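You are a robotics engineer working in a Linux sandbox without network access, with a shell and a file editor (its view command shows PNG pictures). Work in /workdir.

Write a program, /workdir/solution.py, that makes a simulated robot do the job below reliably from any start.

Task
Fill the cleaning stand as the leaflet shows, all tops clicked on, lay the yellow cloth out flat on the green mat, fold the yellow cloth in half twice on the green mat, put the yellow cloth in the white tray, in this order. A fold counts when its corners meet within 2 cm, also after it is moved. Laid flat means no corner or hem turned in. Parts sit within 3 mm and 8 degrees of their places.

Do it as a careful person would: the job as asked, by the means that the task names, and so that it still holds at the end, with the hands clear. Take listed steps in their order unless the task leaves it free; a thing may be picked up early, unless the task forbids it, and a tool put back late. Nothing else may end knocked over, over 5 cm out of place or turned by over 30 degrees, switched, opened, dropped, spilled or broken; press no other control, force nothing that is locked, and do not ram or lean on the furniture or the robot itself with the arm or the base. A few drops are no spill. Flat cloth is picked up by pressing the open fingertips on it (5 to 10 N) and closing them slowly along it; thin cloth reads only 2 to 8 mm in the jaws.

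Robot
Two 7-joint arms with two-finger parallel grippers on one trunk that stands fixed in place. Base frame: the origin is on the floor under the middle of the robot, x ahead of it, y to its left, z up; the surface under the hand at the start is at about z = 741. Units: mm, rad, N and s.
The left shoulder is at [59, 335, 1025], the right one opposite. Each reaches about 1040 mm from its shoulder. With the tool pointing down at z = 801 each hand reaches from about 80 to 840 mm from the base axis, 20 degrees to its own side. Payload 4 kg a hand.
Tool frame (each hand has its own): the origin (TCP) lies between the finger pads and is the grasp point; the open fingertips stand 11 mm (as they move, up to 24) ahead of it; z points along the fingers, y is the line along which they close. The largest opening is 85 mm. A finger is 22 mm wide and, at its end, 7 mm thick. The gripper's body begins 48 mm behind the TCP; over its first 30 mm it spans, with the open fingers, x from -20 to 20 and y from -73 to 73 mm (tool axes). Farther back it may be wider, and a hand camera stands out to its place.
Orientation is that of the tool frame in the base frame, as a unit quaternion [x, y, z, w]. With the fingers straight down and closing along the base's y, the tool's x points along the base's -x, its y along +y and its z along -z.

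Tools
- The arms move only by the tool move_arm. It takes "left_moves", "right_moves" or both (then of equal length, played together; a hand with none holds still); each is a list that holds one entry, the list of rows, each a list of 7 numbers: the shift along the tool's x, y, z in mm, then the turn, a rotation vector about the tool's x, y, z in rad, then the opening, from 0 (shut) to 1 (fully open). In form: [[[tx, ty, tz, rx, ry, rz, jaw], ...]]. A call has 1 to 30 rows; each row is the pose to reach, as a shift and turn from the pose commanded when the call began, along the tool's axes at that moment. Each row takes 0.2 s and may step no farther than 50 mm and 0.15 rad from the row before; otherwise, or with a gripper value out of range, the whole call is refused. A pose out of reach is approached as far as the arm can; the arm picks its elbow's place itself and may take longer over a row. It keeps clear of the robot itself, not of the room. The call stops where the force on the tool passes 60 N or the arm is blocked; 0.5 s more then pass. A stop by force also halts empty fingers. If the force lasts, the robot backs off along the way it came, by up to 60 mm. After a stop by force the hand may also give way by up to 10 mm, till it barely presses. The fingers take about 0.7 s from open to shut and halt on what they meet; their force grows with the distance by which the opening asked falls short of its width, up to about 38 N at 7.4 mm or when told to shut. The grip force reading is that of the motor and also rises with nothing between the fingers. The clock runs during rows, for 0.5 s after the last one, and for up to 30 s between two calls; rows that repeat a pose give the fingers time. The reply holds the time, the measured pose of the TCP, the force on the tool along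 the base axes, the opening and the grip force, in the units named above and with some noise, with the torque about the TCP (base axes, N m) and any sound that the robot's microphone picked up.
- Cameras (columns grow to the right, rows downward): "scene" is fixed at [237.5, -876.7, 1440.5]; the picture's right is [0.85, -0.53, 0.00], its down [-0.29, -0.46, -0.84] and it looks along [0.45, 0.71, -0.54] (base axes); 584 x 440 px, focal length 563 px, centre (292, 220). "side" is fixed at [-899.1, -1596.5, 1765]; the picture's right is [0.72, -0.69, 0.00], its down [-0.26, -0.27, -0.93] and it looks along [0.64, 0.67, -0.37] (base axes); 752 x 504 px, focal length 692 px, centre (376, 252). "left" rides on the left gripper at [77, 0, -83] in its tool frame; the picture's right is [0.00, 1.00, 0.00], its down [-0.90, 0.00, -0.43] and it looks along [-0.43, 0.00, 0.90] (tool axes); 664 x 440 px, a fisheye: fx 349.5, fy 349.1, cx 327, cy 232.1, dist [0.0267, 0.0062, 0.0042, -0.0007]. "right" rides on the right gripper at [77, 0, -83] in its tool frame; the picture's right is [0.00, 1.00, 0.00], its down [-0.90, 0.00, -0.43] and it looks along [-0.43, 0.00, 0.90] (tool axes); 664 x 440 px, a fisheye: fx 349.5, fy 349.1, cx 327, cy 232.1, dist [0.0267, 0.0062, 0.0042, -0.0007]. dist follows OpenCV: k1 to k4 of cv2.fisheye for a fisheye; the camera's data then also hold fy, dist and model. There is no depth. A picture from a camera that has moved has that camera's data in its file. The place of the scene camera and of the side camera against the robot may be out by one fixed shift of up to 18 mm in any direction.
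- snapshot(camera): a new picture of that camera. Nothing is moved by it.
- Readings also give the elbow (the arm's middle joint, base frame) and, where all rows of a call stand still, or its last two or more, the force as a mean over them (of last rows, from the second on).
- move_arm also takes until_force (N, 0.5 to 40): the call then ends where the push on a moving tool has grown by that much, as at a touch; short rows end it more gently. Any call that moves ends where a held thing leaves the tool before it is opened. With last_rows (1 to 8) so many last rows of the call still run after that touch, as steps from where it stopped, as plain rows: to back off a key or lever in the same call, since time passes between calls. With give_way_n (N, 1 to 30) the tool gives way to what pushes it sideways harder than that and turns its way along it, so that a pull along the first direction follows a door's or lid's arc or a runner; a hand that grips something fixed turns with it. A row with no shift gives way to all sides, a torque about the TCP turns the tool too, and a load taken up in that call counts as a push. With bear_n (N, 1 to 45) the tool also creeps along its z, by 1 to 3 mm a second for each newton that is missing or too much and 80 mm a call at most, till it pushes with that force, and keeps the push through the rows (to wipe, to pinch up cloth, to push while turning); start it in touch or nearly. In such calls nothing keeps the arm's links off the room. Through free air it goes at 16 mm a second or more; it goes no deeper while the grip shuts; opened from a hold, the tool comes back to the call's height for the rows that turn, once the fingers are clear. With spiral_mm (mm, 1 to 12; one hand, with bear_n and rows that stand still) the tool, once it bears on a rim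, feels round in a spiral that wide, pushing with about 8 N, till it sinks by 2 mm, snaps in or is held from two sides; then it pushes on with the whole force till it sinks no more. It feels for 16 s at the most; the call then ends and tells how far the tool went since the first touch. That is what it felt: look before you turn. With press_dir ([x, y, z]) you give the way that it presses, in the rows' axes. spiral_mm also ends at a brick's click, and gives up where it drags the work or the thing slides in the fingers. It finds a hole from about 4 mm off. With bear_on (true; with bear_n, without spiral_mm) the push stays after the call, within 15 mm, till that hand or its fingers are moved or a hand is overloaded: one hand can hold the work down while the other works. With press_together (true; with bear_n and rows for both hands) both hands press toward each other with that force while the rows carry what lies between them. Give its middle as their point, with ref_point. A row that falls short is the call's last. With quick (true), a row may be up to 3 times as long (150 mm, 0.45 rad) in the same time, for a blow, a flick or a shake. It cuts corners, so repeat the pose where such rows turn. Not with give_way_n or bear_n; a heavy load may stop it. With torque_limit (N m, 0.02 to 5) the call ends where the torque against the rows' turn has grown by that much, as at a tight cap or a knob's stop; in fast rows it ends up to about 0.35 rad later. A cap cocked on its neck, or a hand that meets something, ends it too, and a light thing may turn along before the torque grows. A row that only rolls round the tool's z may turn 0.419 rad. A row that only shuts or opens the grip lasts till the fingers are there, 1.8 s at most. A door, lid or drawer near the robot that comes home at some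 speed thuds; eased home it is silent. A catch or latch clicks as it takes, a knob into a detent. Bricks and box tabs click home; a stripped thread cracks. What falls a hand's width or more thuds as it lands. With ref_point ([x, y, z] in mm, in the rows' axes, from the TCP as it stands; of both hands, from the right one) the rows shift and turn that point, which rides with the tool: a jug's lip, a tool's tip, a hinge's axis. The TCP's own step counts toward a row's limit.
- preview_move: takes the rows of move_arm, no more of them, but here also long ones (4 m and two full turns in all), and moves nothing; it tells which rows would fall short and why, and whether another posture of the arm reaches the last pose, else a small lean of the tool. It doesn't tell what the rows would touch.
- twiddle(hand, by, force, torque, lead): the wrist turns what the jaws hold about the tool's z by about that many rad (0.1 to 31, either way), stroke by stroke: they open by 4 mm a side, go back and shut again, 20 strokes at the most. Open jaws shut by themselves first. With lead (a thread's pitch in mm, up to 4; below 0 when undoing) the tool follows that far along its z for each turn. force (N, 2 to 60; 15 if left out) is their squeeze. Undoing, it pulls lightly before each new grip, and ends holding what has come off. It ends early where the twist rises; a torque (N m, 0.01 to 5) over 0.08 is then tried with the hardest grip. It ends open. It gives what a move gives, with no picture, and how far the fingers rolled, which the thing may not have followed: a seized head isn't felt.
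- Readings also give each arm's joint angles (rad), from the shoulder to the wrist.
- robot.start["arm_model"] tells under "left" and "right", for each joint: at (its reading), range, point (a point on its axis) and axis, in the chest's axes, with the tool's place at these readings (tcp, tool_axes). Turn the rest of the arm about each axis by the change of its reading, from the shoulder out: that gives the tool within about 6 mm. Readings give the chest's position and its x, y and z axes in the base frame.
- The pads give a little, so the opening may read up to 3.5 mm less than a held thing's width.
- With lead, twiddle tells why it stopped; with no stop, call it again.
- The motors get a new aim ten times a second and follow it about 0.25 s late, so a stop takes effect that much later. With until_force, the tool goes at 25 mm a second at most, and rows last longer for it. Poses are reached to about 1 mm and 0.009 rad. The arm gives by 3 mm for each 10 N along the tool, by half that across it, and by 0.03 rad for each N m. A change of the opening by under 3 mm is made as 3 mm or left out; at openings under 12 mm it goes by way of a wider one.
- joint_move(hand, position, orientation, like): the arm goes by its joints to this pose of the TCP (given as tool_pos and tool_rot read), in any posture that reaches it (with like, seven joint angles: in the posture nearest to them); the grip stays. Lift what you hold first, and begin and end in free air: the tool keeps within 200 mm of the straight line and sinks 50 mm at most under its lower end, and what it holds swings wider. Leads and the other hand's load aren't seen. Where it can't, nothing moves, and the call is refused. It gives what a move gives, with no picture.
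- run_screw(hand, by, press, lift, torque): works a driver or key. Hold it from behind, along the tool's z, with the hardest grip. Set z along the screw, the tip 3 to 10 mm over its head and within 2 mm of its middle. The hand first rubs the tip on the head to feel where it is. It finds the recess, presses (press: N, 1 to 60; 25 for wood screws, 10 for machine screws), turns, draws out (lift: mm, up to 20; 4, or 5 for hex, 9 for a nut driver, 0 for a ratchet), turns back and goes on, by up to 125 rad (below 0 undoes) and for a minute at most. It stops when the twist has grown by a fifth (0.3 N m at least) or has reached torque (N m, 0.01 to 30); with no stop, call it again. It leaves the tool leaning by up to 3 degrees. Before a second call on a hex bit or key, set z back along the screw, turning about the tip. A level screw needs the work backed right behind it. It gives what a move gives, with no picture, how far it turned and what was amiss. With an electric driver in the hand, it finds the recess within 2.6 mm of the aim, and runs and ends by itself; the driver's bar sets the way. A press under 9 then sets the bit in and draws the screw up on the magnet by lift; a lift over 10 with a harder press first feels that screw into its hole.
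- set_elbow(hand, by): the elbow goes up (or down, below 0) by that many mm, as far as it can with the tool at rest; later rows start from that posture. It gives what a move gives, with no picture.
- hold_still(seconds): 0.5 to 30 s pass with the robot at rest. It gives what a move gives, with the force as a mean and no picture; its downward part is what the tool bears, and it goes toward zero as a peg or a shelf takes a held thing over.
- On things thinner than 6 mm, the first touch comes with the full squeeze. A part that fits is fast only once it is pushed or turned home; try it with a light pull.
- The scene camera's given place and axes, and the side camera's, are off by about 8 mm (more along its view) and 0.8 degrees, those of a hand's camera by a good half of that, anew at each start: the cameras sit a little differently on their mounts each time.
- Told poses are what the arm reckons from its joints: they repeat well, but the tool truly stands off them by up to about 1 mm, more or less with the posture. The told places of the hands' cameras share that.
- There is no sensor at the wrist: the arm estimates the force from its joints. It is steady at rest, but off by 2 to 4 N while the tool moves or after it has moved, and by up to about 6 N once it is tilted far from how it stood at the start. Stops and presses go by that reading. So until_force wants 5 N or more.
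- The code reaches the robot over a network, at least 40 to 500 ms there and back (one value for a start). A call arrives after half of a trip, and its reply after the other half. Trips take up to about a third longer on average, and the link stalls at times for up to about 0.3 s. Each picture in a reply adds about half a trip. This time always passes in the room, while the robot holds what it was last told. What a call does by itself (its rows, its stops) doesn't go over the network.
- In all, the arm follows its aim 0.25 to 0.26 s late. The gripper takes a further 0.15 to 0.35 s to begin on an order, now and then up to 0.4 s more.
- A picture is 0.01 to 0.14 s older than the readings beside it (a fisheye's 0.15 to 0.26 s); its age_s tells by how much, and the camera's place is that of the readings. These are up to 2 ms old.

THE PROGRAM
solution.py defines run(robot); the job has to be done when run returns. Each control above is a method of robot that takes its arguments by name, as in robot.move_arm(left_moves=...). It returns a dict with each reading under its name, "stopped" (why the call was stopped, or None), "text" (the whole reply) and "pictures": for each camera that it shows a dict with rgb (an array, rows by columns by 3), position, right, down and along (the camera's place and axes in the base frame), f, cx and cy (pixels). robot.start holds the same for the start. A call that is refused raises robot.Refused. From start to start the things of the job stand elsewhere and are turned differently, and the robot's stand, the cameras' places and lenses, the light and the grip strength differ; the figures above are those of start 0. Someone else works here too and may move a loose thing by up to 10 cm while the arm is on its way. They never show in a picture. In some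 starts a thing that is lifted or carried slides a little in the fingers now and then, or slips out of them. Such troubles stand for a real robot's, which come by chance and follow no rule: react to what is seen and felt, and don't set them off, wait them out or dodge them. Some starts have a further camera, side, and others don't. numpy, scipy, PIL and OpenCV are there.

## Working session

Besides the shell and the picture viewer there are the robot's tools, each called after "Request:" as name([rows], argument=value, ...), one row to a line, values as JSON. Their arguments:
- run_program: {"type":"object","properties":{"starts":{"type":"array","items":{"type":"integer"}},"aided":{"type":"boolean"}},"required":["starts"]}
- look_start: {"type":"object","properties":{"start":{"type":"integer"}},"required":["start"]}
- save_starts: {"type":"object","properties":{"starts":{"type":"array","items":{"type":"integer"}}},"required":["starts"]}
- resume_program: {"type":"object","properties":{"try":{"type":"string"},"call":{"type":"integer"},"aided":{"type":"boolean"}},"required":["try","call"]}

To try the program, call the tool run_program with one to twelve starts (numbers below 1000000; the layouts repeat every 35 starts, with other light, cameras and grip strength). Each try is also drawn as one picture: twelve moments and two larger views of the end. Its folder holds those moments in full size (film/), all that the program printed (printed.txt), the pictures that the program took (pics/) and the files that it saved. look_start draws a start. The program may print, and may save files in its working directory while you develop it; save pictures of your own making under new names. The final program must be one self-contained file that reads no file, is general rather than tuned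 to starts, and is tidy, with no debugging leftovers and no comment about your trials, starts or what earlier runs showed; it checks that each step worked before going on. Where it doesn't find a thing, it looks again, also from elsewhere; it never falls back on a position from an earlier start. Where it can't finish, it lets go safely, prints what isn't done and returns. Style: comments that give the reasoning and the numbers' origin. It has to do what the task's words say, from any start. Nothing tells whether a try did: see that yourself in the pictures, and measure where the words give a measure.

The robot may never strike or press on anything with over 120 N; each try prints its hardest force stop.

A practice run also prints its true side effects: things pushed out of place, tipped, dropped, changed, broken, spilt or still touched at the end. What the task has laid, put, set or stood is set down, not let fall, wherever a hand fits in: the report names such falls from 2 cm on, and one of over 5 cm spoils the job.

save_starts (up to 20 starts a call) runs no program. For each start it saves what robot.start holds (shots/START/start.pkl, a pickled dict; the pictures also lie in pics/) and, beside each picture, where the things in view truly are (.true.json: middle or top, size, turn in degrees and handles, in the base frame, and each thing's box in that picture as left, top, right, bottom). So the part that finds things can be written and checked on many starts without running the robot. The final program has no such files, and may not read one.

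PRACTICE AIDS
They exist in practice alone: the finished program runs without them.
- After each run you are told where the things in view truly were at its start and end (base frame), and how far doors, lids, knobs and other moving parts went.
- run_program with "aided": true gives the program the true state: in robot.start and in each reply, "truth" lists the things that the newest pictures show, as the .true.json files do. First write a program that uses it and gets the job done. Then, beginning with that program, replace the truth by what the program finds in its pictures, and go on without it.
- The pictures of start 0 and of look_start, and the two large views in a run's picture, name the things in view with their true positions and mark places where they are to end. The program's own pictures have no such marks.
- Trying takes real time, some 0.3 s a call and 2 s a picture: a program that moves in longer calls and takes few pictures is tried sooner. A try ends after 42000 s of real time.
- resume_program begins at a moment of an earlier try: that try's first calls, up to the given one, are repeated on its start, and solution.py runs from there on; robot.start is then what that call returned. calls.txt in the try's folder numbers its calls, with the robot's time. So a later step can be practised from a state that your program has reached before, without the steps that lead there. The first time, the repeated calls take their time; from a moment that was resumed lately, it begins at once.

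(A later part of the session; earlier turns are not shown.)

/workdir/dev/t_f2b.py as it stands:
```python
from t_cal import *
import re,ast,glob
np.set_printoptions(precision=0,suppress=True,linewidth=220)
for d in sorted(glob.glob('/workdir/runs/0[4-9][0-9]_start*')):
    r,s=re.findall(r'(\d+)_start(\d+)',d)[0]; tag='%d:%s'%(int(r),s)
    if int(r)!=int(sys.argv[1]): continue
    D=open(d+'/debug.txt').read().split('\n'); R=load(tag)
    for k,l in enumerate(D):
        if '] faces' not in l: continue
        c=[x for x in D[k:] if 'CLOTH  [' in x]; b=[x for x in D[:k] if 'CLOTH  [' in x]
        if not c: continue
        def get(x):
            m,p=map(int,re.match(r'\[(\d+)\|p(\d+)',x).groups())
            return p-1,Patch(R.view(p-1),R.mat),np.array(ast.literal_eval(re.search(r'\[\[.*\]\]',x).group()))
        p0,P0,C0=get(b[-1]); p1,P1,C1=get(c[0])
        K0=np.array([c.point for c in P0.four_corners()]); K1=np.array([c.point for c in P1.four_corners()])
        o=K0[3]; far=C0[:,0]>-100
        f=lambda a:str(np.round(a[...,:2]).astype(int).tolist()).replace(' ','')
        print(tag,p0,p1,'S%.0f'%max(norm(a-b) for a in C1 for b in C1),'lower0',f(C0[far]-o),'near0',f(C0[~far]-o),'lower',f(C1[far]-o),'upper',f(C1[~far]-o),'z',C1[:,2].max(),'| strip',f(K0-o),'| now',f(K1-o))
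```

```bash
cd /workdir; cp -r dev/src dev/src_r69; cd dev; python3 t_tow3.py 69; python3 t_f2b.py 69 | cut -d'|' -f1; python3 top.py 4 500 69:51,116 69:56,101,108,115 69:57,133,140,164,171
```

```text
69:49 [-133.  -70.  -21.] tray moved [0. 0. 0.] yawerr -0 tip [38.  4.] open [-105.  -34.] z [10  7  4  3] mid [ -5. -19.] askew 10 in -3
69:50 [-132.  -67.  -38.] tray moved [0. 0. 0.] yawerr -0 tip [37.  5.] open [-104.  -38.] z [23 25 23 22] mid [-10. -21.] askew 13 in 1
69:51 [-135.  -75.  -36.] tray moved [0. 0. 0.] yawerr -0 tip [37.  5.] open [-108.  -33.] z [8 7 3 2] mid [ -6. -17.] askew 9 in -4
69:52 [-132.  -38.  -77.] tray moved [0. 0. 0.] yawerr -0 tip [37.  6.] open [-98. -20.] z [9 8 4 3] mid [2. 5.] askew 13 in -12
69:53 [-132.  -51.  -28.] tray moved [0. 0. 0.] yawerr 0 tip [36.  6.] open [-99.  27.] z [3 8 7 4] mid [ 4. 10.] askew -10 in -9
69:54 [-133.  -59.  -12.] tray moved [0. 0. 0.] yawerr -0 tip [37.  4.] open [-94.  26.] z [3 9 9 5] mid [7. 7.] askew -11 in -10
69:55 [-132.  -56.  -38.] tray moved [0. 0. 0.] yawerr 0 tip [39.  7.] open [-103.  -18.] z [ 5  6 11  3] mid [-1. -7.] askew 7 in -19
69:56 [-133.  -63.  -59.] tray moved [0. 0. 0.] yawerr 0 tip [36.  4.] open [-101.   17.] z [19 22  3 15] mid [-3. 12.] askew -5 in -13
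69:58 [-132.  -77.  -32.] tray moved [0. 0. 0.] yawerr 0 tip [39.  5.] open [-101.  -16.] z [ 5  7 10  4] mid [ 1. -8.] askew 4 in -20
69:60 [-132.  -38.  -68.] tray moved [0. 0. 0.] yawerr -1 tip [38.  5.] open [-81.  49.] z [3 8 3 4] mid [19. 39.] askew -8 in 31
69:49 116 125 S9 lower0 [[0,0],[0,0]] near0 [[-292,-13],[-291,-3]] lower [[0,0],[0,0]] upper [[5,-5],[3,1]] z 6 
69:50 99 108 S7 lower0 [[0,-1],[-1,-2]] near0 [[-293,-8],[-293,-10]] lower [[0,-1],[-1,-2]] upper [[2,3],[2,0]] z 6 
69:51 168 177 S8 lower0 [[0,-1],[0,-2]] near0 [[-289,-5],[-293,0]] lower [[0,-2],[0,-2]] upper [[-4,1],[1,5]] z 6 
69:52 122 131 S9 lower0 [[0,-1],[2,-1]] near0 [[-292,-8],[-291,-6]] lower [[1,-1],[2,-1]] upper [[3,3],[2,7]] z 7 
69:53 133 137 S292 lower0 [[-1,-2],[-1,-3]] near0 [[-291,-10],[-292,-4]] lower [[-1,-2],[-1,-3]] upper [[-292,-9],[-291,-4]] z 3 
69:53 137 146 S11 lower0 [[0,-2],[0,-3]] near0 [[-291,-9],[-290,-4]] lower [[1,-2],[1,-3]] upper [[-1,4],[0,8]] z 6 
69:54 93 102 S13 lower0 [[-1,-5],[-4,-3]] near0 [[-292,-4],[-294,-3]] lower [[-1,-5],[-3,-3]] upper [[1,5],[4,5]] z 9 
69:55 107 116 S10 lower0 [[0,-1],[1,0]] near0 [[-292,-8],[-288,-13]] lower [[1,-1],[1,-1]] upper [[2,4],[3,0]] z 11 
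69:56 142 146 S298 lower0 [[0,0],[-12,-12]] near0 [[-299,-5],[-288,-8]] lower [[-1,0],[-12,-12]] upper [[-299,-7],[-288,-11]] z 24 
69:56 146 150 S297 lower0 [[-1,0],[-12,-12]] near0 [[-299,-7],[-288,-11]] lower [[-1,0],[-12,-12]] upper [[-298,-8],[-287,-11]] z 24 
69:56 150 159 S20 lower0 [[0,0],[-11,-12]] near0 [[-297,-8],[-286,-11]] lower [[-1,1],[-10,-6]] upper [[0,2],[-2,-3]] z 21 
69:57 177 186 S11 lower0 [[-1,-4],[-10,-1]] near0 [[-301,-4],[-295,-3]] lower [[-1,-3],[-5,-1]] upper [[3,5],[-5,7]] z 5 
69:58 100 109 S15 lower0 [[0,-4],[-3,-3]] near0 [[-293,-13],[-296,-20]] lower [[0,-3],[-3,-3]] upper [[2,-3],[8,-11]] z 8 
69:59 126 130 S294 lower0 [[-3,-2],[-1,-3]] near0 [[-292,-11],[-295,-7]] lower [[-3,-2],[-1,-3]] upper [[-292,-12],[-295,-10]] z 2 
69:59 130 139 S83 lower0 [[-3,-1],[-1,-2]] near0 [[-292,-11],[-295,-9]] lower [[-7,1],[-4,0]] upper [[-43,-57],[-39,-75]] z 6 
69:60 91 95 S296 lower0 [[-2,-1],[-5,0]] near0 [[-294,-9],[-298,-2]] lower [[-2,-1],[-5,0]] upper [[-294,-9],[-298,-2]] z 6 
69:60 95 99 S296 lower0 [[-2,-2],[-5,-1]] near0 [[-294,-10],[-298,-3]] lower [[-2,-2],[-5,-1]] upper [[-293,-11],[-297,-7]] z 6 
69:60 99 103 S296 lower0 [[-2,-1],[-5,0]] near0 [[-293,-10],[-297,-6]] lower [[-2,-1],[-5,0]] upper [[-293,-10],[-297,-5]] z 6 
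69:60 177 186 S25 lower0 [[6,-12],[-5,-2]] near0 [[-299,-9],[-288,-7]] lower [[6,-12],[-4,-2]] upper [[2,5],[-7,8]] z 9 
```

View /workdir/view/a.png

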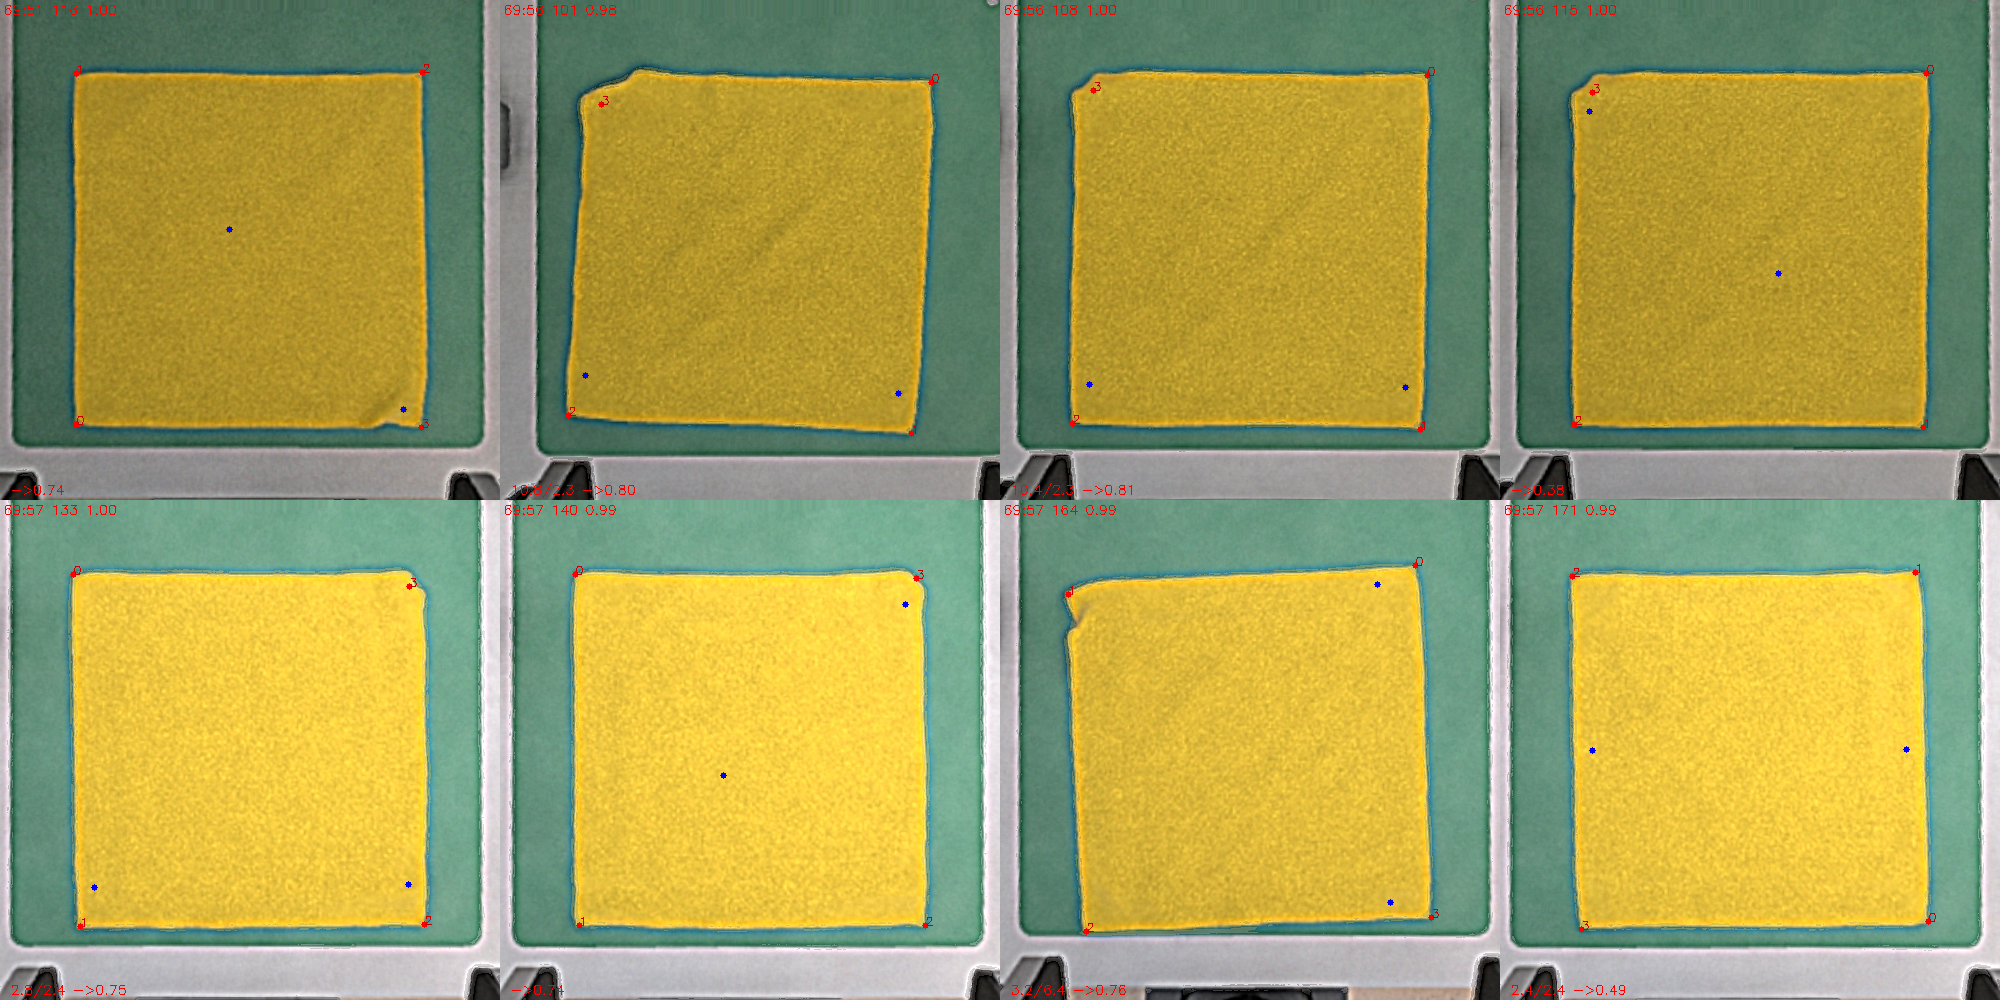

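```bash
cd /workdir && ls dev dev/src && wc -l dev/src/*.py
```

```text
dev:
_p.py
_res.py
_t.py
build.sh
cal6.pkl
calls.py
crop.py
cs.py
d.sh
e1.py
e10.py
e11.py
e12.py
e13.py
e14.py
e15.py
e16.py
e17.py
e18.py
e19.py
e2.py
e20.py
e21.py
e22.py
e3.py
e4.py
e5.py
e6.py
e7.py
e8.py
e9.py
e9base.py
ecommon.py
ed.py
f2.py
f2.sh
jw.py
kin0.py
lib0.py
logwrap.py
mock.py
mont.py
mp.py
pics.py
res.sh
sol.py
src
src_r13
src_r31
src_r47
src_r51
src_r52
src_r53
src_r54
src_r62
src_r69
t_cal.py
t_cal2.py
t_droop.py
t_edge.py
t_f2b.py
t_fing.py
t_flat.py
t_flip.py
t_flip2.py
t_gap.py
t_m1.py
t_m2.py
t_mid.py
t_mouth.py
t_mouth2.py
t_parts.py
t_patch.py
t_probe.py
t_puck.py
t_reach.py
t_shade.py
t_tand.py
t_tand2.py
t_tow.py
t_tow2.py
t_tow3.py
t_tray.py
t_tri.py
top.py
tr.py
tr.sh
truth.py
vs.py

dev/src:
00_head.py
05_gripper.py
10_cam.py
20_arm.py
30_mat.py
40_partmodel.py
45_partsight.py
50_stand.py
55_bench.py
60_fitter.py
70_clothsight.py
75_clothhands.py
80_folder.py
90_main.py
    78 dev/src/00_head.py
    38 dev/src/05_gripper.py
   106 dev/src/10_cam.py
   282 dev/src/20_arm.py
   128 dev/src/30_mat.py
   116 dev/src/40_partmodel.py
   165 dev/src/45_partsight.py
    71 dev/src/50_stand.py
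   128 dev/src/55_bench.py
   353 dev/src/60_fitter.py
   199 dev/src/70_clothsight.py
   299 dev/src/75_clothhands.py
   327 dev/src/80_folder.py
    53 dev/src/90_main.py
  2343 total
```

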